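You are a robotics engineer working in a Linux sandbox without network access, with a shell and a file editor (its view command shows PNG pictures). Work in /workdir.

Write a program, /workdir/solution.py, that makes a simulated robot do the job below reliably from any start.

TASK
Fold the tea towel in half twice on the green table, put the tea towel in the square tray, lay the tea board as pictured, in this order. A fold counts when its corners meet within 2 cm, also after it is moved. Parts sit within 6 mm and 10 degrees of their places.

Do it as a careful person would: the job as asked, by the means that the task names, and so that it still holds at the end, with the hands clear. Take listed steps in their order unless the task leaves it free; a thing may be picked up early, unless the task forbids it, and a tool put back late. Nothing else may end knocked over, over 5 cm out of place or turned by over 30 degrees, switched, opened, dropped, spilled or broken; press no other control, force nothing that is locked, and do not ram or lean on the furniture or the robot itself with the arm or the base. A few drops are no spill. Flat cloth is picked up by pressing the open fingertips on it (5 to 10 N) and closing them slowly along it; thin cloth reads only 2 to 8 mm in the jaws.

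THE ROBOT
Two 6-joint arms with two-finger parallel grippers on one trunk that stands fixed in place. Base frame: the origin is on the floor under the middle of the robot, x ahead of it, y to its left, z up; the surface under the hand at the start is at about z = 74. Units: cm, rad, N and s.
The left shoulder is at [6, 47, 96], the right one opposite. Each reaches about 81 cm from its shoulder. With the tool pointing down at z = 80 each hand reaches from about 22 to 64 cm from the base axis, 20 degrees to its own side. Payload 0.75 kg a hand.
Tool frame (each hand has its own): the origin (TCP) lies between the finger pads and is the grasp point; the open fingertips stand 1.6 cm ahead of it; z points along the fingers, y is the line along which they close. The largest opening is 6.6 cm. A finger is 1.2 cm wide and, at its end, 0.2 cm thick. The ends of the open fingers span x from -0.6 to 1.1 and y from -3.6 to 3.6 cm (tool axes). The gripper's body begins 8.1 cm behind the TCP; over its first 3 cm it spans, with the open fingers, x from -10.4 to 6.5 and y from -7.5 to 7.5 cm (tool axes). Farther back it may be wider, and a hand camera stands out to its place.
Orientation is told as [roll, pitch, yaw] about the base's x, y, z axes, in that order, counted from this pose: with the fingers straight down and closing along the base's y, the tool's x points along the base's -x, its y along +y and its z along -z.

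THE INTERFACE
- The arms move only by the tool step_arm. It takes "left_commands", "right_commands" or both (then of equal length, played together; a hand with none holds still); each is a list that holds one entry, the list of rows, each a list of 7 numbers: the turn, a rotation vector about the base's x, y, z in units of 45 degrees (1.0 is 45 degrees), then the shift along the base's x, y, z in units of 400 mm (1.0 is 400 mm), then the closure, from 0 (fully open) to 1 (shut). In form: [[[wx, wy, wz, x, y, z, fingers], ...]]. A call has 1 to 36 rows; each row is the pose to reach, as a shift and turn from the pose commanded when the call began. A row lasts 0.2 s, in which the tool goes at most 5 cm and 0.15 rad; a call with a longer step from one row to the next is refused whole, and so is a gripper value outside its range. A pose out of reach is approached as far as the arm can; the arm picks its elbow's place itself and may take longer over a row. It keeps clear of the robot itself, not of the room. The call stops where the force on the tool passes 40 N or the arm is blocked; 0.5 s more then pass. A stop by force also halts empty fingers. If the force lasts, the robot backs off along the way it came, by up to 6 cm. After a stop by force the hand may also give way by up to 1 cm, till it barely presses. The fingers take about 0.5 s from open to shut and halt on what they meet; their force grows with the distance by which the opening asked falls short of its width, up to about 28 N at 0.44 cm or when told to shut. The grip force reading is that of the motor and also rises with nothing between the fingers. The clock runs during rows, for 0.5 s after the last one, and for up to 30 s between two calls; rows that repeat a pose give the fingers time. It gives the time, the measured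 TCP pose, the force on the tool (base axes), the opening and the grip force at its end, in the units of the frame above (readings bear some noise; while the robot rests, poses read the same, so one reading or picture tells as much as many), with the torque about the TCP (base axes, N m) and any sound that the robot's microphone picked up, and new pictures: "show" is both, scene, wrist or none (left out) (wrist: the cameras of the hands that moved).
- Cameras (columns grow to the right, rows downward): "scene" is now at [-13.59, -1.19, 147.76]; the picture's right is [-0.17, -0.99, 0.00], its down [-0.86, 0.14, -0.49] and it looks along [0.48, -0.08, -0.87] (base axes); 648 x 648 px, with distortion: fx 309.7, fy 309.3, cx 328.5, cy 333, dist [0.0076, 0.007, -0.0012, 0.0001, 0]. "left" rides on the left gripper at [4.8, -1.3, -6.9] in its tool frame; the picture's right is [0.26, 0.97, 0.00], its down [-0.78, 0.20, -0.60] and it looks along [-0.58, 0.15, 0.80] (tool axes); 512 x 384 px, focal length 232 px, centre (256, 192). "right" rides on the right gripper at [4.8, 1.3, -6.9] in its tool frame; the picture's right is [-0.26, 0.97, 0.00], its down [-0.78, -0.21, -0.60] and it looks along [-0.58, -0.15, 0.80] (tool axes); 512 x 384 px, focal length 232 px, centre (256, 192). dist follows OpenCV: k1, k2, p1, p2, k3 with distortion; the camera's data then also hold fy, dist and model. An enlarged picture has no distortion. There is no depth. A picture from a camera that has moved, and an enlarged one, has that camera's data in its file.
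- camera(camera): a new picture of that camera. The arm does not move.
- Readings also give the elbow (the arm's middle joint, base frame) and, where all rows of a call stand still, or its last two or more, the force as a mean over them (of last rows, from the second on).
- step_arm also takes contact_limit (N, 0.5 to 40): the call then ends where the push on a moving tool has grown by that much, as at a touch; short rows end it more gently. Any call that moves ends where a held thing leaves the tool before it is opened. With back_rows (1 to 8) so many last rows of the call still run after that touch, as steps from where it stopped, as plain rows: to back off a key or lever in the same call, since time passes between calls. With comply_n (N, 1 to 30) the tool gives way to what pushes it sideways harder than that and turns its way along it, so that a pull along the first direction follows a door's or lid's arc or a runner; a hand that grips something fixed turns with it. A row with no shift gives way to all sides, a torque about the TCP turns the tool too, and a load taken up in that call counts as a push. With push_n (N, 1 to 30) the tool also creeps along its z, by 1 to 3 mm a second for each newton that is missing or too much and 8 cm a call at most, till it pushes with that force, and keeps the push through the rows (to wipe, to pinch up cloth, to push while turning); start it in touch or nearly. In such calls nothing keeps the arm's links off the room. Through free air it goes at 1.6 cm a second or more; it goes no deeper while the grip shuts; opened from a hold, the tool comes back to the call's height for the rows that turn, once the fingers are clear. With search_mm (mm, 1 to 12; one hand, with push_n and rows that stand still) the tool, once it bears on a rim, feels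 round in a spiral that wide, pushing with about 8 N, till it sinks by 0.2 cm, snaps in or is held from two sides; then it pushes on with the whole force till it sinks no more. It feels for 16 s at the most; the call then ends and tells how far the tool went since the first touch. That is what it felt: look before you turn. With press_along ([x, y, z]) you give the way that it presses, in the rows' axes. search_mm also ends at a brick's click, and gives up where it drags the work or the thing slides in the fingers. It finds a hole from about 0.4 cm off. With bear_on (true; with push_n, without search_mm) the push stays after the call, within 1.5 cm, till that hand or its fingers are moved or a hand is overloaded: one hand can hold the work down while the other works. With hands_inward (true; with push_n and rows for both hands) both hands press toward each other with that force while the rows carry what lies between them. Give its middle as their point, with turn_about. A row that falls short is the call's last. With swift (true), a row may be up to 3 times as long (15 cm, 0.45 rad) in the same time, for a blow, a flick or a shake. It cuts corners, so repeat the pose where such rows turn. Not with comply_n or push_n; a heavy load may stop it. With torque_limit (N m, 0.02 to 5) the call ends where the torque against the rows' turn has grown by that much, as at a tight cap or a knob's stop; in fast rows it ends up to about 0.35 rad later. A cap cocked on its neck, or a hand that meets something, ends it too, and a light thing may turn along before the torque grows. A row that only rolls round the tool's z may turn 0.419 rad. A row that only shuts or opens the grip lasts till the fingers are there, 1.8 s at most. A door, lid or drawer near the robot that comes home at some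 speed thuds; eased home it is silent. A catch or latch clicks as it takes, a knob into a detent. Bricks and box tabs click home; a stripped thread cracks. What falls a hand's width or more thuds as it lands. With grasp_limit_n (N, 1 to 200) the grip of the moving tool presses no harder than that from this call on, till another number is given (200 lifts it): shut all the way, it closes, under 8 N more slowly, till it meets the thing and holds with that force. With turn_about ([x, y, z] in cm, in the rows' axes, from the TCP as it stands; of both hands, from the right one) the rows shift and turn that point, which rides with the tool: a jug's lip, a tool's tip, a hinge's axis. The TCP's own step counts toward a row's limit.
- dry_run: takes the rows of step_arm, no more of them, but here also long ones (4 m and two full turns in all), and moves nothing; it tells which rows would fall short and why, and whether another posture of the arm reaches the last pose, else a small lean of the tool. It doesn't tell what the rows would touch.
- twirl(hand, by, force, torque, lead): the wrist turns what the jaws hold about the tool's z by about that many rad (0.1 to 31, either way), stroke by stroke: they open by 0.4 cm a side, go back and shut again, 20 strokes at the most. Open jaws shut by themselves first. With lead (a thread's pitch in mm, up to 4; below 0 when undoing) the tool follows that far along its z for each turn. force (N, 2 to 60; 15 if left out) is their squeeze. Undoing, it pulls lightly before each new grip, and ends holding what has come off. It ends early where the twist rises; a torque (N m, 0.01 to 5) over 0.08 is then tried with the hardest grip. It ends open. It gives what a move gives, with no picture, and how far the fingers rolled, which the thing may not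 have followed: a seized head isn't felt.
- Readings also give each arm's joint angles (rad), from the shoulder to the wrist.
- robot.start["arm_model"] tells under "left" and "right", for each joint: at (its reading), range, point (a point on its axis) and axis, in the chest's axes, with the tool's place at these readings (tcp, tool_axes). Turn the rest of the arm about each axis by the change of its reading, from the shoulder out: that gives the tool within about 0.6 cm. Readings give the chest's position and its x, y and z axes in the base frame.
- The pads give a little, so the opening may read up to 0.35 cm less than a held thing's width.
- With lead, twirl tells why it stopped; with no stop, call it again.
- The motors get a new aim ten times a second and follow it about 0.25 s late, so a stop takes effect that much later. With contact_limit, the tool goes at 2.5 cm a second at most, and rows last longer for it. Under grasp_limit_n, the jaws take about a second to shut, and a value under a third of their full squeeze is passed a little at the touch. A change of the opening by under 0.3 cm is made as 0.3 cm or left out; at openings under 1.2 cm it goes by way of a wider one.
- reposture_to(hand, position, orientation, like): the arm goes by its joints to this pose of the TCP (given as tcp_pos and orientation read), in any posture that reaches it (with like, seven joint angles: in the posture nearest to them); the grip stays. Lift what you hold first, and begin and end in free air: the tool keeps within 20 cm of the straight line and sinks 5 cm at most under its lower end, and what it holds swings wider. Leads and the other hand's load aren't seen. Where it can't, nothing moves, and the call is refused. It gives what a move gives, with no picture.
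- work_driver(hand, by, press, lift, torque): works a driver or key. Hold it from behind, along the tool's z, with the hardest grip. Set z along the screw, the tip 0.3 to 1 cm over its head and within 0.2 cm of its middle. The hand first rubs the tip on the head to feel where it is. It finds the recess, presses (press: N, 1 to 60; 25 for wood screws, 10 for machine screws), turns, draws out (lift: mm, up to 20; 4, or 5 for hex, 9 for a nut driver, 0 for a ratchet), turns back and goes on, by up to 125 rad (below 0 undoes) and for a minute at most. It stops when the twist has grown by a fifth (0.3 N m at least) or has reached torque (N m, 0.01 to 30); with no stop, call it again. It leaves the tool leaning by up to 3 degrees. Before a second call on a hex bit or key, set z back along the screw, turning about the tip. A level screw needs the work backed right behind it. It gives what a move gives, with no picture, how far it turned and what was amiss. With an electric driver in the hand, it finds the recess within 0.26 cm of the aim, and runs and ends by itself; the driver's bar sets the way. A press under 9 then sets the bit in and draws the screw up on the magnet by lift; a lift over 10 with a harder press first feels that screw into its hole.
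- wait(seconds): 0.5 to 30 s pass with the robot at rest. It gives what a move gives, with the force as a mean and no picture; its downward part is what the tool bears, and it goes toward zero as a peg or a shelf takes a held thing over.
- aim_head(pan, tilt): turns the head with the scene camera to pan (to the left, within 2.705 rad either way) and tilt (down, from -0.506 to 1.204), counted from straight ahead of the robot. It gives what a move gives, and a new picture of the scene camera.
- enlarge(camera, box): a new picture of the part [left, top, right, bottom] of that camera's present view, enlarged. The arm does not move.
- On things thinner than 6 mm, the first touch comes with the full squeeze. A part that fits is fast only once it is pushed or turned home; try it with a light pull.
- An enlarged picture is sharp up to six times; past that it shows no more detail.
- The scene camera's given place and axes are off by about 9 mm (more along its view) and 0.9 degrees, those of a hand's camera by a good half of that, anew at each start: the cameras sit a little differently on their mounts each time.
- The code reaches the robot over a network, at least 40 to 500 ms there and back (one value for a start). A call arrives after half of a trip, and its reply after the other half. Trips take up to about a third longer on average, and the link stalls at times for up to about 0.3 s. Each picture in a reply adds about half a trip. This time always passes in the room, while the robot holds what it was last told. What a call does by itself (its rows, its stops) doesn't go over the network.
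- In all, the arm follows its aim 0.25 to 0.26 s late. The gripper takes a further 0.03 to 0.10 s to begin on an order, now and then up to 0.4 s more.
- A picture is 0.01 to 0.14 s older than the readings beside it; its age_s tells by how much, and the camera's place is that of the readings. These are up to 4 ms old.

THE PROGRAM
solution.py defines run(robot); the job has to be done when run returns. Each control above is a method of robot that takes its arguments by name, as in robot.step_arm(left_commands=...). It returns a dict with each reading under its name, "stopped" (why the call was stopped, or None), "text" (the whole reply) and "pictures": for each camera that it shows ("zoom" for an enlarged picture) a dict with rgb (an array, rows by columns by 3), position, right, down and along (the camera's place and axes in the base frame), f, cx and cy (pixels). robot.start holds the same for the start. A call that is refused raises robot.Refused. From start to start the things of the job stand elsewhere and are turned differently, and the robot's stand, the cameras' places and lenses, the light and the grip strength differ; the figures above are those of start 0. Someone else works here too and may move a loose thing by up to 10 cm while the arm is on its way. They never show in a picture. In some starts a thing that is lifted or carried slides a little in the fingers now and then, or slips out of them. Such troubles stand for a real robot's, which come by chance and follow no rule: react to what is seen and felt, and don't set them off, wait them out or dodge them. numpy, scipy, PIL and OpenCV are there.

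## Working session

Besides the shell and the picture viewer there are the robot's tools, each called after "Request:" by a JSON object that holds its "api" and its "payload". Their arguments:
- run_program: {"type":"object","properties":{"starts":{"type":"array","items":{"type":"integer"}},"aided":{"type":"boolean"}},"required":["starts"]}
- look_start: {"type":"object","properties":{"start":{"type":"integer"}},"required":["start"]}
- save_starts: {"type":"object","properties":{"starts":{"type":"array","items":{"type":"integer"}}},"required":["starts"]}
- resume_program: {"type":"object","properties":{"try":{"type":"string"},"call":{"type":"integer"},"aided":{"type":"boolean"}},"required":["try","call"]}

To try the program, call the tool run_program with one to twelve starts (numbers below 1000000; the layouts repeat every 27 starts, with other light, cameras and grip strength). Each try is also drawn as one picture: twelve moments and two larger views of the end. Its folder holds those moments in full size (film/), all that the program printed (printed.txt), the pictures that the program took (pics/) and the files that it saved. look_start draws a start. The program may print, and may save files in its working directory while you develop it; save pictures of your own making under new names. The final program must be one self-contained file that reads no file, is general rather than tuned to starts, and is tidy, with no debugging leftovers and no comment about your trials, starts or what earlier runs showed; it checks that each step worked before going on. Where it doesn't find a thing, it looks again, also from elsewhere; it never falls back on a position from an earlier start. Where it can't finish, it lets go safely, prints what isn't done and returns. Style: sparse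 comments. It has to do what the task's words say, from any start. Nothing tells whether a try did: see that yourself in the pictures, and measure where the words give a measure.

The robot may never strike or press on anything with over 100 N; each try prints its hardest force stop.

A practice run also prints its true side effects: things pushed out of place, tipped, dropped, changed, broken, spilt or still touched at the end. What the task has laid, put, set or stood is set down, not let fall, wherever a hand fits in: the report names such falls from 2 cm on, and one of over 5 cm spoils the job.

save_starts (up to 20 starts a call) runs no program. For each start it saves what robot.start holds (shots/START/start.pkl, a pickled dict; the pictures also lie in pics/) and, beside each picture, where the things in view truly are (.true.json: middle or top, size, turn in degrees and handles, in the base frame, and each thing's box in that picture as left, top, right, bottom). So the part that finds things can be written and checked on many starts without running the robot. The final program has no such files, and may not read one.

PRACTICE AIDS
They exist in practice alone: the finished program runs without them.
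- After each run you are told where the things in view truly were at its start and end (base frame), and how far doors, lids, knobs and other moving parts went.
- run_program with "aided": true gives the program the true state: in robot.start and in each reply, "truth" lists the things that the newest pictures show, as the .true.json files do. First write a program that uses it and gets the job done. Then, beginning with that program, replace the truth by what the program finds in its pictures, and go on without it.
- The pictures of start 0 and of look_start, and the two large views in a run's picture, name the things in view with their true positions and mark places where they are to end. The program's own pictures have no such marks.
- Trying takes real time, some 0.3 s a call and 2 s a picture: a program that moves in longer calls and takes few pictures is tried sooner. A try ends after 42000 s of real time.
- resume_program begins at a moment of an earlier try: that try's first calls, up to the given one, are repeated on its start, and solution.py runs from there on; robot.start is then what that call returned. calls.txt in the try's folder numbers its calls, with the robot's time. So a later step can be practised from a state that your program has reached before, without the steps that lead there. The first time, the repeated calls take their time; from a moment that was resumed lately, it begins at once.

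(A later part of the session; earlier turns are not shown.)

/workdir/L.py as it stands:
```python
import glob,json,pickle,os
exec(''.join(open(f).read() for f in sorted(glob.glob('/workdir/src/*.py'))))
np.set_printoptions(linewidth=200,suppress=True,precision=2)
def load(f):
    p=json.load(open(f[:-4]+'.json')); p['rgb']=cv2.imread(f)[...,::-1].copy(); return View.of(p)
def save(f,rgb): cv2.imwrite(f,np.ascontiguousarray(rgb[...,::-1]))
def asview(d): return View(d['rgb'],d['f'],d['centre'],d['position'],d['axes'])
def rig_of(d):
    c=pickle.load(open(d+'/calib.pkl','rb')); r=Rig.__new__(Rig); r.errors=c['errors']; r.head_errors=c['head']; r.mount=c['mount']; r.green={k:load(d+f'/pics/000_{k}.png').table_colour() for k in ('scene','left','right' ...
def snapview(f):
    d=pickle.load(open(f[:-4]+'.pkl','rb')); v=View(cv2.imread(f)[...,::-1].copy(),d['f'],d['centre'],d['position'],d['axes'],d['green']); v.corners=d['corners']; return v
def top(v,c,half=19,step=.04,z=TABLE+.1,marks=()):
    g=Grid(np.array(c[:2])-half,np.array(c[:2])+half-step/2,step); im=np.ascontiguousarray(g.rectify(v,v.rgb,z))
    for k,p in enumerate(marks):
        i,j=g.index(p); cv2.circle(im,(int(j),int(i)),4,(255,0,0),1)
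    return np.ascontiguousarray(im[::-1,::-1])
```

```bash
cd /workdir && sed -n 295,340p src/h_folder.py && cat src/g_cloth.py
```

```text
        return best

    def plan_spreading(self, cloth):
        """The best way to lift the towel with both hands: the grips, the sense of the stroke, whether it is taut."""
        @cache
        def ways(hand, index, sector):
            xy = cloth.outline[index] + INSET * left_of(cloth.tangents[index])
            return self.grips_at(hand, xy, sector * 0.05, (0.0, -0.25, 0.25, -0.5, 0.5))[:16]

        strokes = {sense: self.laying(18.0, sense)[0] + 2.5 * (sense < 0) for sense in (1, -1)}
        best, plan = -np.inf, None
        for worth, first, second, taut in islice(cloth.pairs(), 120):
            if worth < best + 2:
                break
            along = angle_of(cloth.outline[second] - cloth.outline[first])
            yaws = along + np.clip(wrap(angle_of(cloth.tangents[[first, second]]) - along), -0.5, 0.5) + [0, np.pi]
            for sense, hands in ((1, HANDS[::-1]), (-1, HANDS)):
                if sense * np.sin(along) < -0.2:
                    continue
                choices = {hand: ways(hand, index, round(yaw / 0.05)) for hand, index, yaw in zip(hands, (first, second), yaws)}
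                for cost, grips in islice(together(**choices), 3):
                    cost += self.effort(self.lifting(grips, cloth.middle), 0.5) + strokes[sense] - min(strokes.values())
                    if worth - cost > best:
                        best, plan = worth - cost, (grips, sense, taut)
        return plan

    def span(self):
        return norm(self.tips("left") - self.tips("right"))

    def stretch(self):
        """Draw the hands apart till the cloth between them holds them back."""
        span = self.span()
        while span < 23 and all(map(self.holds, HANDS)):
            before = span
            stopped = not self.follow([self.hanging(0, 30, span + 2)], rows=3)
            span = self.span()
            if stopped or span < before + 1.0:
                return span - 1.0
        return span

    def spread_by_two(self, cloth, grips, sense, taut):
        """Lift the towel with both hands and lay it down in one stroke that smooths it."""
        if self.pinch(grips, 3.4) and self.lift(self.lifting(grips, cloth.middle)):
            _, stroke = self.laying(self.span() if taut else self.stretch(), sense)
            if stroke and all(map(self.holds, HANDS)) and self.follow(stroke, speed=2.2):
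                return self.unpinch(2.2 * sense * AHEAD)


# ---------------------------------------------------------------- seeing the towel

TOWEL = 28.5
CHECK = 3.45
PACE = 0.25


def printed(u, v):
    """How dark the checks are at places on the towel, counted from its white corner."""
    first, second = (np.clip(0.5 + (0.775 - np.abs((w + 0.45) % CHECK - CHECK / 2)) / 0.2, 0, 1) for w in (u, v))
    return first + second + 1.2 * first * second


def standardised(samples):
    return unit(samples - samples.mean(-1, keepdims=True))


def patch(along, across, step=0.2):
    return Grid((along[0], across[0]), (along[1] + 0.01, across[1] + 0.01), step).xy.reshape(-1, 2)


def left_of(direction):
    return np.stack([-direction[..., 1], direction[..., 0]], -1)


def crossing(first, second):
    """Where two lines meet, each given as a point and a normal."""
    return np.linalg.solve([first[1], second[1]], [first[0] @ first[1], second[0] @ second[1]])


class Cloth:
    """The towel seen from above: its outline, counter-clockwise, and where that is hem and corner."""

    def __init__(self, view, centre, floor, others, ground):
        self.grid = grid = Grid(centre[:2] - 30, centre[:2] + 30, 0.1)
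        red, light, blue = np.moveaxis(grid.rectify(view, view.levels, floor + 0.1), -1, 0)
        self.ink = blue - red - light
        self.mask = towel_patch(view, grid, others, ground[MAP.index(grid.xy)], floor + 0.1)
        if not self.mask.any():
            raise Trouble("the towel is not in sight")
        contours = cv2.findContours(np.uint8(self.mask.T), cv2.RETR_EXTERNAL, cv2.CHAIN_APPROX_NONE)[0]
        points = grid.low + grid.step * max(contours, key=len)[::-1, 0]
        points = ndimage.gaussian_filter1d(points, 1.5, axis=0, mode="wrap")
        way = np.cumsum(norm(points - np.roll(points, 1, 0)))
        self.outline = np.stack([np.interp(np.arange(way[0], way[-1], PACE), way, v) for v in points.T], 1)
        self.tangents = unit(ndimage.gaussian_filter1d(self.outline, 1 / PACE, axis=0, order=1, mode="wrap"))
        self.middle, self.area = grid.xy[self.mask].mean(0), self.mask.sum() * grid.step ** 2

    def likeness(self, origins, directions, points, patterns):
        """How well patches laid at origins along directions match each pattern, at best over small turns and shifts."""
        best = -1.0
        for angle in (-0.14, -0.07, 0.0, 0.07, 0.14):
            along = heading(angle_of(directions) + angle)[:, None]
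            for shift in (-0.15, 0.0, 0.15):
                xy = origins[:, None] + points[:, :1] * along + (points[:, 1:] + shift) * left_of(along)
                seen = sample(self.ink, (xy - self.grid.low)[..., ::-1] / self.grid.step)
                best = np.maximum(best, standardised(seen) @ standardised(patterns).T)
        return best

    @cached_property
    def hems(self):
        """For each point of the outline, its likeness to the towel's white hem and to its blue one."""
        points = patch((-1.9, 1.9), (0.15, 2.95))
        u, v = points.T
        patterns = [printed(u + phase, depth) for depth in (v, TOWEL - v) for phase in np.arange(16) * CHECK / 16]
        return self.likeness(self.outline, self.tangents, points, np.array(patterns)).reshape(-1, 2, 16).max(-1)

    @cached_property
    def tips(self):
        """The outline's sharp points as (index, turn of the outline there, likeness to a corner of the towel)."""
        arm = int(2.2 / PACE)
        onward, back = (unit(np.roll(self.outline, -k, 0) - self.outline) for k in (arm, -arm))
        bend = wrap(angle_of(onward) - angle_of(-back))
        index = np.flatnonzero((bend > 0.7) & (bend == ndimage.maximum_filter1d(bend, 2 * arm + 1, mode="wrap")))
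        points = patch((0.15, 3.0), (0.15, 3.0))
        u, v = points.T
        patterns = np.array([printed(a, b) for a in (u, TOWEL - u) for b in (v, TOWEL - v)])
        along = heading(angle_of(onward + back)[index] - np.pi / 4)
        match = np.max([self.likeness(self.outline[index] + shift * along, along, points, patterns)
                        for shift in (-0.3, -0.15, 0.0)], (0, 2))
        return list(zip(index, bend[index], match))

    def pairs(self):
        """Pairs of outline points to lift the towel by, the best first: (worth, first, second, known to be taut).

        Points on a hem are better than points on a fold, and best if they lie on the same hem.
        """
        count, likeness, kind = len(self.outline), self.hems.max(1), self.hems.argmax(1)
        corners, tips = (np.array([index for index, _, match in self.tips if match > least], int) for least in (0.9, 0.72))
        cramped = 4 - np.min(cdist(self.outline, self.outline[tips]), 1, initial=4)
        first, second = np.mgrid[:count:2, :count:2].reshape(2, -1)
        chord, steps = self.outline[second] - self.outline[first], (second - first) % count
        length, hem = norm(chord), np.clip((likeness - 0.72) / 0.18, 0, 1)
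        askew = sum(np.abs(wrap(angle_of(self.tangents[index]) - angle_of(chord))) for index in (first, second))
        hemmed = np.cumsum(np.tile(likeness > 0.85, 2)) * PACE
        hemmed = hemmed[first + steps] - hemmed[first]
        same = ((kind[first] == kind[second]) & (steps * PACE < 27)
                & np.all((corners - first[:, None]) % count > steps[:, None], 1))
        straight = np.clip(1.2 - askew, 0, 1)
        alone = 5 * hem - 1.2 * cramped
        worth = (0.5 * np.minimum(length, 41 - length) + alone[first] + alone[second]
                 + same * hem[first] * hem[second] * (3 + straight * (5 + 0.3 * np.minimum(hemmed, 20))))
        worth[(length < 9) | (length > 26) | (2 * steps > count)] = -np.inf
        taut = same & (straight == 1) & (hemmed > length - 2)
        while worth.max(initial=-np.inf) > -np.inf:
            best = np.argmax(worth)
            yield worth[best], first[best], second[best], taut[best]
            worth[np.abs(first - first[best]) + np.abs(second - second[best]) < 2.5 / PACE] = -np.inf

    def side(self, outward, low=-0.35, high=0.35):
        """A line along part of the side that faces a direction, as a point and its outward normal."""
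        ahead, aside = self.outline @ outward, self.outline @ left_of(outward)
        share = (aside - aside.min()) / np.ptp(aside) - 0.5
        facing = (share > low) & (share < high) & (self.tangents @ left_of(outward) > 0.7)
        points = self.outline[facing & (ahead > np.max(ahead[facing], initial=-np.inf) - 3)]
        if len(points) < 6:
            raise Trouble("the towel has no straight side")
        dx, dy, x, y = cv2.fitLine(np.float32(points), cv2.DIST_L1, 0, 0.01, 0.01)[:, 0].astype(float)
        normal = np.array([dy, -dx])
        return np.array([x, y]), normal * np.sign(normal @ outward)

    @cached_property
    def corners(self):
        """Where the four sides meet: near left, near right, far right, far left."""
        yaw = wrap(4 * enclosing_box(self.outline)[0][2]) / 4
        sides = [self.side(heading(yaw + quarter * np.pi / 2)) for quarter in (1, 2, 3, 0)]
        return np.array([crossing(sides[k], sides[(k + 1) % 4]) for k in range(4)])

    @cached_property
    def ends(self):
        """For each of the corners, the tip of the outline near it that is most like a corner of the towel."""
        index, _, match = map(np.array, zip(*self.tips))
        return self.outline[index[np.argmax(match - 0.08 * cdist(self.corners, self.outline[index]), 1)]]

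    @property
    def is_open(self):
        """Whether it lies spread out but for some pleats."""
        return self.area > 0.76 * TOWEL ** 2 and norm(self.ends - np.roll(self.ends, 1, 0)).min() > TOWEL - 9

    def flaws(self, width, length):
        """How far the sides differ from a rectangle's, how far the outline strays, and the worst lack at a corner."""
        corners = self.corners
        sides = np.roll(corners, -1, 0) - corners
        inside = np.min([(self.outline - corner) @ left_of(unit(side)) for corner, side in zip(corners, sides)], 0)
        lack = [norm(self.outline - corner).min() for corner in corners]
        return norm(sides) - [width, length, width, length], np.abs(inside).max(), max(lack)

    def whiteness(self, outward):
        """Near 1 if the side that faces a direction is the white hem, near -1 if the opposite one is."""
        facing = self.tangents @ left_of(outward)
        white, blue = np.maximum(self.hems - 0.75, 0).T
        return np.tanh(np.sum((white - blue) * np.sign(facing) * (np.abs(facing) > 0.9)) / 3)

    def halfway(self, near, far, inward):
        """The middle of a side: there a white stripe ends, as counted from the white hem."""
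        along, shifts = unit(far - near), np.arange(-1.7, 1.71, 0.05)
        points = (near + far) / 2 + shifts[:, None] * along
        xy = points[:, None] + np.arange(0.6, 4, 0.1)[:, None] * inward
        rise = np.mean(self.grid.read(self.ink, xy + 0.15 * along) - self.grid.read(self.ink, xy - 0.15 * along), 1)
        middle = points[np.argmax((np.abs(rise) + self.whiteness(-along) * rise) * np.exp(-shifts ** 2 / 3))]
        rim = self.outline[np.argmin(norm(self.outline - middle))]
        return middle + ((rim - middle) @ inward) * inward

    def middle_line(self):
        """The middles of the left and the right side, and the direction from the one to the other."""
        near_left, near_right, far_right, far_left = self.corners
        across = unit(near_right + far_right - near_left - far_left)
        return [self.halfway(near_left, far_left, across), self.halfway(near_right, far_right, -across)], across
```

```bash
cd /workdir && cat exp/dev.py exp/t3.py exp/e13.py lg.sh seq.py
```

```text
import pickle, time, sys
np.set_printoptions(linewidth=200,suppress=True,precision=2)
_log=open('log.txt','w'); _t0=time.time()
def log(*a): print(*a,file=_log,flush=True)
class Spy:
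    def __init__(s,robot): s._r=robot; s.start=robot.start; s.Refused=robot.Refused; s.n=0; s.truth={}; s.t=0; s._note(robot.start)
    def _note(s,r):
        s.t=r.get('time_s',s.t)
        if r.get('truth'):
            s.things=r['truth']; s.truth.update({t['name']:t for t in r['truth']})
    def __getattr__(s,k):
        f=getattr(s._r,k)
        def g(**kw):
            r=f(**kw); s.n+=1; s._note(r)
            if r.get('stopped'): log('   [call',s.n,'stopped]',r['stopped'][:90])
            return r
        return g
def say(rig,h,tag=''):
    l=rig.reading; p,R=rig.pose(h)
    log(f'#{rig.robot.n} t={rig.robot.t} rt={time.time()-_t0:.0f}',tag,h,p,lean_and_yaw(h,p,R),'F',l[h+'_ft_force'],'open',l[h+'_opening'],l[h+'_grip_force'])
_adj=adjust
def adjust(rig,s,b):
    b,m=_adj(rig,s,b); log('adjust',b,[c[0][0] for c in s],m); return b,m
def dump_cal(rig,board,**kw):
    pickle.dump(dict(errors=rig.errors,head=rig.head_errors,board=board,mount=rig.mount,lens=rig.lens['scene'].__dict__,**kw),open('calib.pkl','wb'))
import functools, traceback
def trace(cls,*names):
    for name in names:
        def wrapit(f,name=name):
            @functools.wraps(f)
            def g(self,*a,**k):
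                def sh(x):
                    if isinstance(x,Thing): return f'{x.kind.name}{x.foot}y{x.yaw:.2f}p{x.proof:.2f}'
                    if isinstance(x,Kind): return x.name
                    if isinstance(x,Cloth): return ''
                    if isinstance(x,Plan): return f'<{x.hand} c{x.cost:.1f} l{np.degrees(x.lean):.0f} {np.degrees(x.taking):.0f}>{np.degrees(x.setting):.0f}>'
                    if isinstance(x,np.ndarray): return str(x) if x.size<9 else '.'
                    if isinstance(x,(tuple,list)): return '('+','.join(map(sh,x))+')'
                    if callable(x): return 'f'
                    if isinstance(x,float): return f'{x:.2f}'
                    return str(x)[:60]
                rb=self.rig.robot; pre=' '.join(map(sh,a)); n0=rb.n
                r=f(self,*a,**k)
                log(f'#{n0}-{rb.n} t={rb.t} rt={time.time()-_t0:.0f} {name} {pre} -> {sh(r)}')
                return r
            return g
        setattr(cls,name,wrapit(getattr(cls,name)))
def begin(robot):
    robot=Spy(robot); rig=Rig(robot); rig.park(); rig.aim_head(-0.08,0.87); pano=rig.raw_panorama(); board=calibrate(rig,pano)
    scene=Scene(rig,board,rig.calibrated('scene',pano)); dump_cal(rig,board,pano=pano.__dict__)
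    log('scene',board,scene.tray,[(t.kind.name,t.foot[:2],round(t.proof,2)) for t in scene.loose])
    b=robot.truth.get('bamboo tea board'); robot.gauge=np.array(b['centre'][:2])-board[:2] if b else np.zeros(2); log('gauge',robot.gauge)
    return robot,rig,scene
KN={'cup stand':'cup stand','cup':'celadon cup','pot':'small clay pot','infuser':'steel infuser','lid':'clay lid'}
def true_of(rig,scene,kind,foot):
    T=[t for t in getattr(rig.robot,'things',[]) if t['name']==KN[kind.name]]
    if not T: return None
    t=min(T,key=lambda t:norm(np.array(t['centre'][:2])-foot[:2]))
    return np.r_[np.array(t['centre'][:2])-rig.robot.gauge,t['foot_top_z'][0]],t.get('tilt')
def watch_porter():
    trace(Porter,'approach','take','carry','lay','set_aside','search')
    for name in ('observe','in_hand'):
        def w(f,name=name):
            def g(self,hand,a,*b):
                r=f(self,hand,a,*b); kind=a if b else a.kind; exp=b[0] if b else a.foot; got=r if b else (r.foot if r else None)
                t=true_of(self.rig,self.scene,kind,exp)
                log(f'   #{self.rig.robot.n} {name} {kind.name} exp',exp,'seen-exp',None if got is None else got-exp,'true-exp',t and t[0]-exp,'tilt',t and t[1],'' if b or not r else f'proof {r.proof:.2f} yaw {r.yaw:.2f}','open',self.rig.opening(hand))
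                return r
            return g
        setattr(Porter,name,w(getattr(Porter,name)))
    def wg(f):
        def g(self,hand,position=None,axes=None,opening=None,**k):
            r=f(self,hand,position,axes,opening,**k)
            if position is not None: log('      go',position,'err',self.position(hand)-position)
            return r
        return g
    Rig.go=wg(Rig.go)
def final_report(rig,scene):
    rig.park(); rig.look('scene',at(scene.board,TABLE),22); T=rig.robot.things
    b=[t for t in T if 'tea board' in t['name']][0]; B=np.array([*b['centre'][:2],np.radians(b['yaw'])])
    for t in T:
        if t['name'] in KN.values():
            p=(np.array(t['centre'][:2])-B[:2])@rz(B[2])[:2,:2]; R=np.vstack([POT_RING,STAND_RINGS]); d=(p-R)[np.argmin(norm(p-R))]
            log('FINAL',t['name'],d,'off %.2f'%norm(d),t['foot_top_z'],'tilt',t['tilt'],'yaw',t['yaw']-b['yaw'] if 'pot' in t['name'] else '')
def save_state(rig,scene,name='state',**kw):
    d=dict(rig={k:v for k,v in rig.__dict__.items() if k not in('robot','reading','lens')},lens={k:dict(rgb=v.rgb,f=v.f,centre=v.centre,position=v.position,axes=v.axes) for k,v in rig.lens.items()},
      scene={k:v for k,v in scene.__dict__.items() if k not in('rig','view','loose','laid')},loose=[(KINDS.index(t.kind),t.foot,t.yaw,t.proof) for t in scene.loose],laid=[(KINDS.index(t.kind),t.foot,t.yaw,t.proof) for t in scene.laid],gauge=rig.robot.gauge,n=rig.robot.n,**kw)
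    rig.reading=rig.robot.wait(seconds=0.5); d['n']=rig.robot.n
    pickle.dump(d,open(name+'.pkl','wb')); log('STATE',name,'call',rig.robot.n,'t',rig.robot.t)
def load_state(robot,path):
    d=pickle.load(open(path,'rb')); robot=Spy(robot); robot.n=d['n']; robot.gauge=d['gauge']
    rig=Rig.__new__(Rig); rig.__dict__.update(d['rig']); rig.robot=robot; rig.reading=robot.start; rig.lens={k:View(**v) for k,v in d['lens'].items()}
    scene=Scene.__new__(Scene); scene.__dict__.update(d['scene']); scene.rig=rig
    scene.loose,scene.laid=[[Thing(KINDS[k],f,y,p) for k,f,y,p in d[n]] for n in('loose','laid')]
    return robot,rig,scene
def towel_truth(rig):
    t=rig.robot.truth['tea towel']; return np.array(t['own_corners'])-at(rig.robot.gauge,0.)
def snap(rig,c,tag='',margin=21,z=TABLE,cam='scene'):
    v=rig.look(cam,at(c,z),margin); t=rig.robot.truth.get('tea towel',{})
    cv2.imwrite(f's{rig.robot.n:03d}_{tag}.png',v.rgb[...,::-1]); pickle.dump(dict(f=v.f,centre=v.centre,position=v.position,axes=v.axes,green=v.green,corners=towel_truth(rig)),open(f's{rig.robot.n:03d}_{tag}.pkl','wb'))
    log(f'#{rig.robot.n} t={rig.robot.t} rt={time.time()-_t0:.0f} SNAP {tag}',np.round(towel_truth(rig),1).tolist(),'open',t.get('lies_open'),'top',t.get('top_z'),'jaws',[rig.opening(h) for h in HANDS]); return v
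def fingers(rig,h):
    p,a=rig.pose(h); o=rig.opening(h)/2
    return np.round([p+a@(PAD+[0,s*o,0])-[0,0,TABLE] for s in (1,-1)],2).tolist()
def watch_folder(detail=False):
    trace(Folder,'fetch','coax','unpinch','spread_by_one','stretch','trail','put_down','fold_once','fold_again','to_tray','lies_flat')
    def wrapm(name,after,before=None):
        f=getattr(Folder,name)
        def g(self,*a,**k):
            if before: before(self,*a)
            r=f(self,*a,**k); after(self,r,*a); return r
        setattr(Folder,name,g)
    def after_pinch(self,r,grips,*a):
        log(f'#{self.rig.robot.n} t={self.rig.robot.t} pinch',r,[(h,g.xy,round(np.degrees(g.yaw)),round(np.degrees(g.pitch)),'tip-aim',self.tips(h)-at(g.xy,TABLE),self.rig.opening(h)) for h,g in grips.items()])
    wrapm('pinch',after_pinch)
    def after_plan(self,r,cloth): log('   plan',round(float(next(cloth.pairs())[0]),1),r and r[1:])
    wrapm('plan_spreading',after_plan)
    if detail:
        def mid(self): 
            hs=[h for h in HANDS if self.tips(h)[2]<TABLE+25] or HANDS; return np.mean([self.tips(h) for h in hs],0)
        def sn(self,tag): m=mid(self); snap(self.rig,m[:2],tag,13,max(TABLE,m[2]-6))
        def after_follow(self,r,steps):
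            log('      follow',r,[(h,self.tips(h)-[0,0,TABLE],'err',self.rig.position(h)-p[0]) for h,p in steps[-1].items()])
            if len(steps)>1: sn(self,'f')
        wrapm('follow',after_follow)
        wrapm('press',lambda self,r,grips,*a:log('      pressed',[(h,self.tips(h)-at(g.xy,TABLE)) for h,g in grips.items()]))
    def look(self,points,margin=3.0,floor=TABLE):
        rig=self.rig; view=rig.look("scene",at(points,floor),margin); t=rig.robot.truth.get('tea towel',{})
        n=f's{rig.robot.n:03d}'; cv2.imwrite(n+'.png',view.rgb[...,::-1]); tr=towel_truth(rig) if t else None
        pickle.dump(dict(f=view.f,centre=view.centre,position=view.position,axes=view.axes,green=view.green,corners=tr,floor=floor,ground=np.packbits(self.scene.ground),middle=(np.min(points,0)+np.max(points,0))/2,others=np.packbits(grown(self.scene.pixels_of_things(view),3))),open(n+'.pkl','wb'))
        log(f'#{rig.robot.n} t={rig.robot.t} rt={time.time()-_t0:.0f} SNAP',None if tr is None else np.round(tr-[0,0,TABLE],1).tolist(),'top',t.get('top_z'))
        return Cloth(view,(np.min(points,0)+np.max(points,0))/2,floor,grown(self.scene.pixels_of_things(view),3),self.scene.ground)
    Folder.look=look
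def flaws(cl,w,l):
    try: log('   flaws',cl.flaws(w,l),'corners',cl.corners.tolist() and np.round(cl.corners,1).tolist())
    except Trouble as e: log('   flaws',e)
def mism(rig):
    c=towel_truth(rig); return np.round(np.sort(cdist(c,c)[np.triu_indices(4,1)]),1).tolist()
def resume(robot,path,detail=True):
    d=pickle.load(open(path,'rb')); robot,rig,scene=load_state(robot,path); watch_folder(detail)
    F=Folder.__new__(Folder); F.rig,F.scene,F.porter=rig,scene,Porter(rig,scene); F.place=d['place']; F.home=F.place-2.3*AHEAD; F.zone=within(at(F.place,0.),FOLDING_SIZE,MAP.xy); F.map_room()
    return robot,rig,scene,F
import os
def rel(rig,out=-AHEAD):
    """offsets (protrusion along out, lateral) of the corners from their mean, top layer first"""
    c=towel_truth(rig); d=c[:,:2]-c[:,:2].mean(0); o=np.argsort(-c[:,2])
    return ' '.join(f'c{k}({d[k]@out:.1f},{d[k]@left_of(out):.1f},z{c[k,2]-TABLE:.1f})' for k in o)
def wrist_snap(F,xy,floor,tag):
    rig=F.rig; p=holding('left',xy,floor-TABLE+10,bearing('left',xy))
    rig.move({'left':[(p[0]+5*UP,p[1],JAW),(*p,None)]}); snap(rig,xy,tag,7,floor,'left'); rig.park()
def top_corner(c0,far):
    """index of the corner that ends on top, from the flat towel's corners"""
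    m=c0[:,:2].mean(0); d=c0[:,:2]-m
    want=np.array([1,1]) if far=='right' else np.array([-1,-1])
    return int(np.argmax(d@want))
def run(robot):
    robot,rig,scene=begin(robot); watch_folder(); trace(Porter,'set_aside'); trace(Folder,'smooth','iron')
    F=Folder(rig,scene,Porter(rig,scene)); start=int(os.getcwd().split('start')[-1].split('/')[0].split('_')[0]) if 'start' in os.getcwd() else 0
    log('zone',F.place,os.getcwd())
    prep=F.prepare; k=[0]; used={}
    def prepare(area=False):
        cl=prep(area); k[0]+=1; save_state(rig,scene,f'st{k[0]}',place=F.place); flaws(cl,TOWEL,TOWEL)
        if 11<k[0]<20 and not F.lies_flat(cl,2.0): raise Trouble('enough')
        return cl
    F.prepare=prepare
    pd=F.plan_drawing; last={}
    def plan_drawing(m,o,hasty=False):
        r=pd(m,o,hasty)
        if not hasty: last['on']=r[4]; log('   drawing',r[0],r[1],r[4])
        return r
    F.plan_drawing=plan_drawing
    ph=F.plan_halving
    def plan_halving(c,far):
        r=ph(c,far); used['far']=far; log('   halving',far,r[0]); return r
    F.plan_halving=plan_halving
    sl=F.slide
    def slide(g,s): log('   slide',[(h,x.xy,round(x.pitch,2),s[h]) for h,x in g.items()]); return sl(g,s)
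    F.slide=slide
    try:
        cl=F.spread(); c0=towel_truth(rig); print('flat after',k[0]-1,mism(rig)); log('white near',cl.whiteness(-AHEAD),cl.middle_line())
        if F.fold_once(cl,('left','right') if start%2 else ('right','left')):
            T=top_corner(c0,used['far'])
            k[0]=20; cl=F.prepare(); flaws(cl,TOWEL/2,TOWEL); print('fold1',used['far'],'T=c%d'%T,mism(rig)[:2]); log('white near',cl.whiteness(-AHEAD),cl.middle_line())
            if F.fold_again(cl):
                cl=F.prepare(); flaws(cl,TOWEL/2,TOWEL/2); print('fold2',mism(rig)[-1],rel(rig))
                c=towel_truth(rig)[:,:2]; step=(c@-AHEAD).max()-c[T]@-AHEAD
                if 0.9<step<3.6 and mism(rig)[-1]<4:
                    nl,nr=cl.corners[:2]; inward=unit(nr-nl)
                    F.iron(c[T],-left_of(inward),inward); cl=F.prepare(); print('iron',mism(rig)[-1],rel(rig))
                if F.to_tray(cl):
                    out=-last['on']; snap(rig,scene.tray[:2],'tray',14); print('tray',mism(rig)[-1],rel(rig,out)); save_state(rig,scene,'tray',place=F.place,on=last['on'])
                    for i in range(2):
                        c=towel_truth(rig); wrist_snap(F,(c[:,:2].mean(0)+scene.tray[:2])/2,TRAY_FLOOR,'w')
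                        c=towel_truth(rig); d=c[:,:2]@out; step=d.max()-d[T]
                        if not 1.2<step<3.6: break
                        side=left_of(out)*np.sign(left_of(out)@(scene.tray[:2]-c[T,:2]))
                        F.coax(c[T,:2]+step*out+2.2*side,out,TRAY_FLOOR); snap(rig,scene.tray[:2],'tray',14); print('coax',mism(rig)[-1],rel(rig,out))
    except Trouble as e: print('trouble',e)
    except Exception: log(traceback.format_exc()); print('crash')
#!/bin/bash
# lg.sh RUN start...
r=$1; shift
for s in "$@"; do echo == $s; grep -v -e adjust -e '^scene' -e gauge -e STATE -e set_aside -e lies_flat ${X:+-e "$X"} runs/${r}_start$s/log.txt | sed 's/array//g; s/np.float64//g; s/np.True_/T/; s/np.False_/F/; s/ rt=[0-9]*//; s/  */ /g' | cut -c1-${W:-200}; done
# seq.py RUN starts... : rows of top views of the snaps
from L import *
import sys
def snapcloth(f):
    d=pickle.load(open(f[:-4]+'.pkl','rb')); v=snapview(f); o=np.unpackbits(d['others'])[:v.rgb.shape[0]*v.rgb.shape[1]].reshape(v.rgb.shape[:2])>0
    g=np.unpackbits(d['ground'])[:MAP.xy[...,0].size].reshape(MAP.shape)>0 if 'ground' in d else np.ones(MAP.shape,bool)
    return v,Cloth(v,d['middle'],d['floor'],o,g)
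def row(d,n,size=260,half=21,skip=0):
    ims=[]
    for f in sorted(glob.glob(d+'/s[0-9]*.png'))[skip:][:n]:
        v=snapview(f); c=v.corners.mean(0) if v.corners is not None else [44,0]
        im=top(v,c,half,2*half/size); im=cv2.resize(im,(size,size)); cv2.putText(im,d.split('start')[1]+':'+os.path.basename(f)[1:-4]+' (%.0f,%.0f)'%tuple(c[:2]),(3,14),0,.45,(255,255,0),1); ims.append(im)
    return np.hstack(ims+[np.zeros((size,size,3),np.uint8)]*(n-len(ims)))
if __name__=='__main__':
    n=int(os.environ.get('N',6)); save('pics/a.png',np.vstack([row(f'runs/{sys.argv[1]}_start{s}',n,int(os.environ.get('S',260)),int(os.environ.get('H',21)),int(os.environ.get('K',0))) for s in sys.argv[2:]]))
```

```bash
cd /workdir && cat src/a_core.py
```

```text
"""Fold the tea towel twice, put it in the tray, then lay the tea board. Units: cm, rad, N."""
from dataclasses import dataclass, replace
from functools import cache, cached_property
from itertools import islice, permutations, product

import cv2
import numpy as np
from scipy import ndimage
from scipy.optimize import least_squares
from scipy.sparse import coo_matrix
from scipy.sparse.csgraph import dijkstra
from scipy.spatial.distance import cdist
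from scipy.spatial.transform import Rotation

TABLE = 74.0
HANDS = ("left", "right")
SHOULDER = {"left": np.array([6.0, 47.0, 96.0]), "right": np.array([6.0, -47.0, 96.0])}
UPPER_ARM, FOREARM, HAND_LENGTH = 30.585, 30.0, 20.0
TIP = 1.6
JAW = 6.6
UP = np.array([0.0, 0.0, 1.0])
FINGERS_DOWN = np.diag([-1.0, 1.0, -1.0])
FLANGE = np.array([[0.0, 0.0, 1.0], [0.0, 1.0, 0.0], [-1.0, 0.0, 0.0]])
WORK_AREA = (16.0, -70.0), (90.0, 56.0)
PARK = {"left": np.array([30.0, 45.0, 104.0]), "right": np.array([26.0, -52.0, 104.0])}


class Trouble(Exception):
    """A step did not work out."""


# ---------------------------------------------------------------- geometry

def norm(v):
    return np.linalg.norm(v, axis=-1)


def unit(v):
    return v / np.maximum(norm(v), 1e-9)[..., None]


def wrap(angle):
    return (angle + np.pi) % (2 * np.pi) - np.pi


def heading(angle):
    return np.stack([np.cos(angle), np.sin(angle)], -1)


def angle_of(v):
    return np.arctan2(v[..., 1], v[..., 0])


def at(xy, z):
    xy = np.asarray(xy, float)[..., :2]
    return np.concatenate([xy, np.broadcast_to(z, xy.shape[:-1])[..., None]], -1)


def turn(vector):
    return cv2.Rodrigues(np.array(vector, float))[0]


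def turn_vector(matrix):
    return Rotation.from_matrix(matrix).as_rotvec()


def rx(a):
    return turn([a, 0, 0])


def ry(a):
    return turn([0, a, 0])


def rz(a):
    return turn([0, 0, a])


def tool(yaw, lean=0.0, toward=0.0):
    """Tool axes: turned by yaw about the vertical, then the fingers leant toward a heading."""
    return turn([lean * np.sin(toward), -lean * np.cos(toward), 0]) @ rz(yaw) @ FINGERS_DOWN


def bearing(hand, point):
    return angle_of(np.asarray(point)[:2] - SHOULDER[hand][:2])


def lean_and_yaw(hand, position, axes):
    """Split tool axes into a lean vector and a yaw on the branch that the wrist can roll to."""
    side = np.cross(-UP, axes[:, 2])
    lean = unit(side) * np.arctan2(norm(side), -axes[2, 2])
    yaw = angle_of((turn(-lean) @ axes @ FINGERS_DOWN)[:, 0])
    waist = bearing(hand, position - HAND_LENGTH * axes[:, 2])
    return np.append(lean[:2], waist + wrap(yaw - waist))


def forward(hand, q):
    waist = rz(q[0])
    forearm = waist @ ry(q[1] + q[2] - np.pi / 2)
    wrist = SHOULDER[hand] + UPPER_ARM * (waist @ ry(q[1]))[:, 2] + FOREARM * forearm[:, 0]
    axes = forearm @ rx(q[3]) @ ry(q[4]) @ rx(q[5]) @ FLANGE
    return wrist + HAND_LENGTH * axes[:, 2], axes


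def inverse(hand, position, axes):
    wrist = position - HAND_LENGTH * axes[:, 2] - SHOULDER[hand]
    waist = angle_of(wrist)
    cosine = (wrist @ wrist - UPPER_ARM ** 2 - FOREARM ** 2) / (2 * UPPER_ARM * FOREARM)
    elbow = np.arccos(np.clip(cosine, -1, 1))
    shoulder = (np.arctan2(norm(wrist[:2]), wrist[2])
                - np.arctan2(FOREARM * np.sin(elbow), UPPER_ARM + FOREARM * np.cos(elbow)))
    m = (rz(waist) @ ry(shoulder + elbow - np.pi / 2)).T @ axes @ FLANGE.T
    return np.array([waist, shoulder, elbow, np.arctan2(m[1, 0], -m[2, 0]),
                     np.arccos(np.clip(m[0, 0], -1, 1)), np.arctan2(m[0, 1], m[0, 2])])


# An arm's errors: six encoder offsets, turn and shift of its camera, shift and tilt of its base, the shoulder's sag.
ARM_SPREAD = np.r_[0.012, 0.008, 0.008, 0.04, 0.03, 0.05, [0.007] * 3, [0.4] * 3, 0.45, 0.25, 0.12, 0.003, 0.003, 0.001]
ARM_USUAL = np.r_[np.zeros(17), 0.0015]


def joint_errors(q, errors):
    moment = np.sin(q[1]) + 0.7 * np.sin(q[1] + q[2]) + 0.2 * np.sin(q[1] + q[2] + q[4])
    return errors[:6] + [0, errors[17] * moment, 0, 0, 0, 0]


def true_pose(hand, position, axes, errors):
    q = inverse(hand, position, axes)
    position, axes = forward(hand, q + joint_errors(q, errors))
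    tilt = turn([errors[15], errors[16], 0])
    return SHOULDER[hand] + errors[12:15] + tilt @ (position - SHOULDER[hand]), tilt @ axes


def nominal_pose(hand, position, axes, errors):
    tilt = turn([errors[15], errors[16], 0]).T
    q = inverse(hand, SHOULDER[hand] + tilt @ (position - SHOULDER[hand] - errors[12:15]), tilt @ axes)
    return forward(hand, q - joint_errors(q, errors))


def friction(q):
    """How far each joint trails its aim while it slides."""
    return np.array([0.0027, 0.0128 + 0.0116 * abs(np.sin(q[1])), 0.008, 0.0015, 0.004, 0.0026])


def sag(q):
    return np.array([0.0, 0.03 * np.sin(q[1]), 0.0, 0.0, 0.0, 0.0])


def within_limits(aims):
    """Split the steps of all hands where one is too long for a row."""
    split = {hand: rows[:1] for hand, rows in aims.items()}
    for k in range(len(next(iter(aims.values()))) - 1):
        steps = {hand: (rows[k + 1][0] - rows[k][0], turn_vector(rows[k + 1][1] @ rows[k][1].T))
                 for hand, rows in aims.items()}
        count = 1 + int(max(max(norm(shift) / 4.9, norm(spin) / 0.147) for shift, spin in steps.values()))
        for hand, (shift, spin) in steps.items():
            position, axes, _ = aims[hand][k]
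            split[hand] += [(position + part * shift, turn(part * spin) @ axes, aims[hand][k + 1][2])
                            for part in np.arange(1, count + 1) / count]
    return split


def strain(hand, position, axes):
    """How near a pose is to the arm's limits: 0 is easy, above 1 is out of reach."""
    q = inverse(hand, position, axes)
    stretch = norm(position - HAND_LENGTH * axes[:, 2] - SHOULDER[hand])
    return max(0.0, (stretch - 55) / 4.3, (21 - stretch) / 4, (q[1] - 1.25) / 0.14, (abs(q[3]) - 1.0) / 0.6,
               (q[4] - 1.8) / 0.27, (0.45 - q[4]) / 0.25, (abs(q[5]) - 2.2) / 0.6)


def lean_to_reach(hand, point, stretch=58.0):
    """The least outward lean that brings the TCP to a point."""
    toward = bearing(hand, point)
    for lean in np.arange(0, 1.3, 0.02):
        if norm(point - HAND_LENGTH * tool(0, lean, toward)[:, 2] - SHOULDER[hand]) < stretch:
            break
    return lean


def reaching(hand, point, yaw):
    return tool(yaw, lean_to_reach(hand, point), bearing(hand, point))


# ---------------------------------------------------------------- pictures

class View:
    """A picture with its pinhole camera; axes holds right, down and along as columns."""

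    def __init__(self, rgb, f, centre, position, axes, green=None):
        self.rgb, self.f, self.centre = rgb, f, np.asarray(centre, float)
        self.position, self.axes, self.green = position, axes, green

    @classmethod
    def of(cls, picture):
        u, _, v = np.linalg.svd(np.stack([picture[k] for k in ("right", "down", "along")], 1))
        return cls(picture["rgb"], picture["f"], [picture["cx"] - 0.5, picture["cy"] - 0.5],
                   np.array(picture["position"], float), u @ v)

    def placed(self, position, axes, green=None):
        return View(self.rgb, self.f, self.centre, position, axes, green)

    def table_colour(self):
        colours = Grid(*WORK_AREA, 0.5).rectify(self, self.rgb, TABLE).reshape(-1, 3).astype(np.float32)
        red, green, blue = colours.T
        return np.median(colours[(2 * green > 1.06 * (red + blue)) & (green > 0.95 * red) & (green > 40)], 0) + 2

    @cached_property
    def levels(self):
        """Log colours, with the green table at zero."""
        return np.log((cv2.GaussianBlur(self.rgb.astype(np.float32), (0, 0), 1.0) + 2) / self.green)

    @cached_property
    def tones(self):
        light = self.levels[..., 1]
        red, blue = self.levels[..., 0] - light, self.levels[..., 2] - light
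        grey = (red > 0.06) & (red < 0.3) & (blue > -0.08) & (blue < 0.3)
        clay = (red > 0.4) & (red + blue > 0.33)
        cloth = (red + blue > 0.12) & (red < 0.26) & (blue > 0.0)
        masks = {"green": np.hypot(red, blue) < 0.085, "clay": clay, "dark clay": clay & (light < -1.45),
                 "wood": (blue < -0.25) & (np.abs(red + blue) < 0.2), "white": grey & (light > -0.45),
                 "steel": grey | ((light < -1.2) & (red < 0.4) & (blue > -0.1)), "cloth": cloth,
                 "blue": cloth & (blue > 0.125), "navy": cloth & (blue > 0.33), "lit": light > -0.4,
                 "seen": self.rgb.max(-1) > 0}
        return {name: mask.astype(np.float32) for name, mask in masks.items()}

    def project(self, points):
        local = (points - self.position) @ self.axes
        return self.centre + self.f * local[..., :2] / np.maximum(local[..., 2:], 0.1)

    def ray(self, pixels):
        return at((np.asarray(pixels) - self.centre) / self.f, 1.0) @ self.axes.T

    def on_plane(self, pixels, z):
        rays = self.ray(pixels)
        return self.position + rays * ((z - self.position[2]) / np.minimum(rays[..., 2:], -1e-3))

    def pixels_per_cm(self, points):
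        return self.f / np.maximum((points - self.position) @ self.axes[:, 2], 0.1)

    def inside(self, pixels, margin=1):
        return np.all((pixels >= margin) & (pixels < np.array(self.rgb.shape[1::-1]) - 1 - margin), -1)


def sample(image, pixels):
    pixels = np.asarray(pixels, np.float32)
    return cv2.remap(image, pixels[..., 0], pixels[..., 1], cv2.INTER_LINEAR)


def disc(radius):
    size = 2 * int(round(radius)) + 1
    return cv2.getStructuringElement(cv2.MORPH_ELLIPSE, (size, size))


def grown(mask, radius):
    return cv2.dilate(np.uint8(mask), disc(radius)) > 0


def shrunk(mask, radius):
    return cv2.erode(np.uint8(mask), disc(radius)) > 0


class Grid:
    """A patch of a level plane as an array: rows along x, columns along y."""

    def __init__(self, low, high, step):
        self.low, self.step = np.asarray(low, float), step
        axes = [np.arange(a, b, step) for a, b in zip(low, high)]
        self.xy = np.stack(np.meshgrid(*axes, indexing="ij"), -1)
        self.shape = self.xy.shape[:2]

    def rectify(self, view, image, z):
        return sample(image, view.project(at(self.xy, z)))

    def read(self, image, xy):
        index = (np.asarray(xy)[..., :2] - self.low) / self.step
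        flat = ndimage.map_coordinates(image, index.reshape(-1, 2).T, order=1)
        return flat.reshape(index.shape[:-1])

    def index(self, xy):
        index = np.round((np.asarray(xy)[..., :2] - self.low) / self.step).astype(int)
        return tuple(np.moveaxis(np.clip(index, 0, np.array(self.shape) - 1), -1, 0))

    def distance_to(self, mask):
        return cv2.distanceTransform(np.uint8(~mask), cv2.DIST_L2, cv2.DIST_MASK_PRECISE).clip(0, 1e3) * self.step

    def outline(self, mask):
        return self.low + self.step * cv2.convexHull(np.argwhere(mask).astype(np.int32))[:, 0]

    def peak(self, image):
        return self.xy[np.unravel_index(np.argmax(image), self.shape)]

    def ring_mean(self, image, inner, outer):
        n = int(outer / self.step) + 1
        radius = np.hypot(*np.mgrid[-n:n + 1, -n:n + 1]) * self.step
        kernel = ((radius >= inner) & (radius <= outer)).astype(np.float32)
        return cv2.filter2D(image.astype(np.float32), -1, kernel / kernel.sum(), borderType=cv2.BORDER_CONSTANT)


# ---------------------------------------------------------------- the robot

class Rig:
    """The robot in true coordinates: readings and commands pass through the calibration."""

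    def __init__(self, robot):
        self.robot, self.reading = robot, robot.start
        self.errors = {hand: ARM_USUAL for hand in HANDS}
        self.head_errors = np.zeros(6)
        self.closure = {hand: 0.0 for hand in HANDS}
        self.aim = {hand: self.joints(hand) - sag(self.joints(hand)) for hand in HANDS}
        self.lens = {name: View.of(picture) for name, picture in robot.start["pictures"].items()}
        self.green = {name: view.table_colour() for name, view in self.lens.items()}
        self.mount = {}
        for hand in HANDS:
            position, axes = self.read_pose(hand)
            self.mount[hand] = (axes.T @ (self.lens[hand].position - position), axes.T @ self.lens[hand].axes)

    def read_pose(self, hand):
        axes = Rotation.from_euler("xyz", self.reading[hand + "_orientation"]).as_matrix() @ FINGERS_DOWN
        return np.array(self.reading[hand + "_tcp_pos"]), axes

    def pose(self, hand):
        return true_pose(hand, *self.read_pose(hand), self.errors[hand])

    def position(self, hand):
        return self.pose(hand)[0]

    def axes(self, hand):
        return self.pose(hand)[1]

    def opening(self, hand):
        return self.reading[hand + "_opening"]

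    def true_camera(self, camera, view, errors=None):
        """Where a camera really is, given the place that came with its picture."""
        if camera == "scene":
            errors = self.head_errors if errors is None else errors
            return view.position + errors[3:], turn(errors[:3]) @ view.axes
        errors = self.errors[camera] if errors is None else errors
        offset, turned = self.mount[camera]
        axes = view.axes @ turned.T
        position, axes = true_pose(camera, view.position - axes @ offset, axes, errors)
        return position + axes @ (offset + errors[9:12]), axes @ turned @ turn(errors[6:9])

    def calibrated(self, camera, view):
        return view.placed(*self.true_camera(camera, view), self.green[camera])

    def camera_now(self, camera):
        lens = self.lens[camera]
        if camera != "scene":
            position, axes = self.read_pose(camera)
            lens = lens.placed(position + axes @ self.mount[camera][0], axes @ self.mount[camera][1])
        return self.calibrated(camera, lens)

    def aim_head(self, pan, tilt):
        self.reading = self.robot.aim_head(pan=pan, tilt=tilt)
        self.lens["scene"] = View.of(self.reading["pictures"]["scene"])

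    def raw_look(self, camera, points, margin=0.0):
        """A picture enlarged on some points, with a margin in cm round them."""
        lens = self.camera_now(camera)
        size = np.array(lens.rgb.shape[1::-1])
        points = np.reshape(points, (-1, 3))
        pixels, pad = lens.project(points), margin * lens.pixels_per_cm(points)[:, None]
        low, high = (pixels - pad).min(0), (pixels + pad).max(0)
        box = size * np.clip(np.max((high - low) / size), 1 / 6, 1)
        if box[0] > 0.9 * size[0] and camera != "scene":
            return View.of(self.robot.camera(camera=camera)["pictures"][camera])
        corner = np.clip((low + high - box) / 2, 0, size - box)
        reply = self.robot.enlarge(camera=camera, box=[int(v) for v in (*corner, *(corner + box))])
        return View.of(reply["pictures"]["zoom"])

    def look(self, camera, points, margin=0.0):
        return self.calibrated(camera, self.raw_look(camera, points, margin))

    def raw_panorama(self):
        """The whole work area as one sharp picture of the scene camera."""
        tiles = [self.raw_look("scene", at([[21, y + 19], [21, y - 19], [96, y]], TABLE), 2) for y in (-44, -6, 32)]
        f = max(tile.f for tile in tiles)
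        lows = [-tile.centre * f / tile.f for tile in tiles]
        highs = [low + np.array(tile.rgb.shape[1::-1]) * f / tile.f for low, tile in zip(lows, tiles)]
        origin = np.min(lows, 0)
        size = tuple((np.max(highs, 0) - origin).astype(int).tolist())
        canvas = np.zeros((size[1], size[0], 3), np.uint8)
        for tile, low in zip(tiles, lows):
            affine = np.c_[np.eye(2) * f / tile.f, low - origin]
            covered = cv2.warpAffine(np.full(tile.rgb.shape[:2], 255, np.uint8), affine, size) == 255
            canvas[covered] = cv2.warpAffine(tile.rgb, affine, size)[covered]
        return View(canvas, f, -origin, tiles[0].position, tiles[0].axes)

    def joints(self, hand):
        return inverse(hand, *self.read_pose(hand))

    def play(self, tracks, **options):
        """Run rows of true (position, axes, closure) for one or both hands; tells why it stopped."""
        before = {hand: self.joints(hand) for hand in tracks}
        aims, ends = {}, {}
        for hand, rows in tracks.items():
            q = before[hand]
            slack = np.clip(q - sag(q) - self.aim[hand], -friction(q), friction(q))
            aims[hand] = [(*forward(hand, q - slack - sag(q)), self.closure[hand])]
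            for position, axes, closure in rows:
                last, q = q, inverse(hand, *nominal_pose(hand, position, axes, self.errors[hand]))
                slack = np.clip(slack - 8 * wrap(q - last), -friction(q), friction(q))
                aims[hand].append((*forward(hand, q - slack - sag(q)), closure))
            ends[hand] = q, slack
        stopped = self.send(within_limits(aims), options)
        for hand in tracks:
            q, (end, slack) = self.joints(hand), ends[hand]
            slid = (np.abs(q - before[hand]) > 0.004) & (np.abs(slack) >= friction(end)) | ("push_n" in options)
            self.aim[hand] = q - sag(q) - np.clip(slack + ~slid * (q - end), -friction(q), friction(q))
        return stopped

    def send(self, aims, options):
        for first in range(0, len(next(iter(aims.values()))) - 1, 36):
            commands = {}
            for hand, rows in aims.items():
                (position, axes, _), *rows = rows[first:first + 37]
                commands[hand + "_commands"] = [[
                    [*(turn_vector(a @ axes.T) / (np.pi / 4)).tolist(), *((p - position) / 40).tolist(),
                     float(np.clip(closure, 0, 1))] for p, a, closure in rows]]
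                self.closure[hand] = rows[-1][2]
            self.reading = self.robot.step_arm(**commands, **options)
            if self.reading["stopped"]:
                return self.reading["stopped"]
        return None

    def move(self, goals, speed=4.2, spin=0.125, rows=1, **options):
        """Go through waypoints (position, axes, opening) in straight lines; None keeps a value."""
        state = {}
        for hand in goals:
            position, axes = self.pose(hand)
            state[hand] = np.r_[position, lean_and_yaw(hand, position, axes), self.closure[hand]]
        tracks = {hand: [] for hand in goals}
        for waypoints in zip(*goals.values()):
            ends = {}
            for hand, (position, axes, opening) in zip(goals, waypoints):
                end = ends[hand] = state[hand].copy()
                if position is not None:
                    end[:3] = position
                if axes is not None:
                    end[3:6] = lean_and_yaw(hand, end[:3], axes)
                if opening is not None:
                    end[6] = 1 - opening / JAW
            count = int(np.ceil(max(rows, *(max(norm((ends[h] - state[h])[:3]) / speed,
                                                norm((ends[h] - state[h])[3:6]) / spin) for h in goals))))
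            for hand in goals:
                for s in np.linspace(state[hand], ends[hand], count + 1)[1:]:
                    tracks[hand].append((s[:3], turn([s[3], s[4], 0]) @ tool(s[5]), s[6]))
            state = ends
        return self.play(tracks, **options)

    def go(self, hand, position=None, axes=None, opening=None, **options):
        return self.move({hand: [(position, axes, opening)]}, **options)

    def park(self, hands=HANDS):
        goals = {}
        for hand in hands:
            position = self.position(hand)
            raised = at(position, max(position[2], 92))
            goals[hand] = [(raised, None, None), (PARK[hand], tool(bearing(hand, PARK[hand])), JAW)]
        self.move(goals)
```

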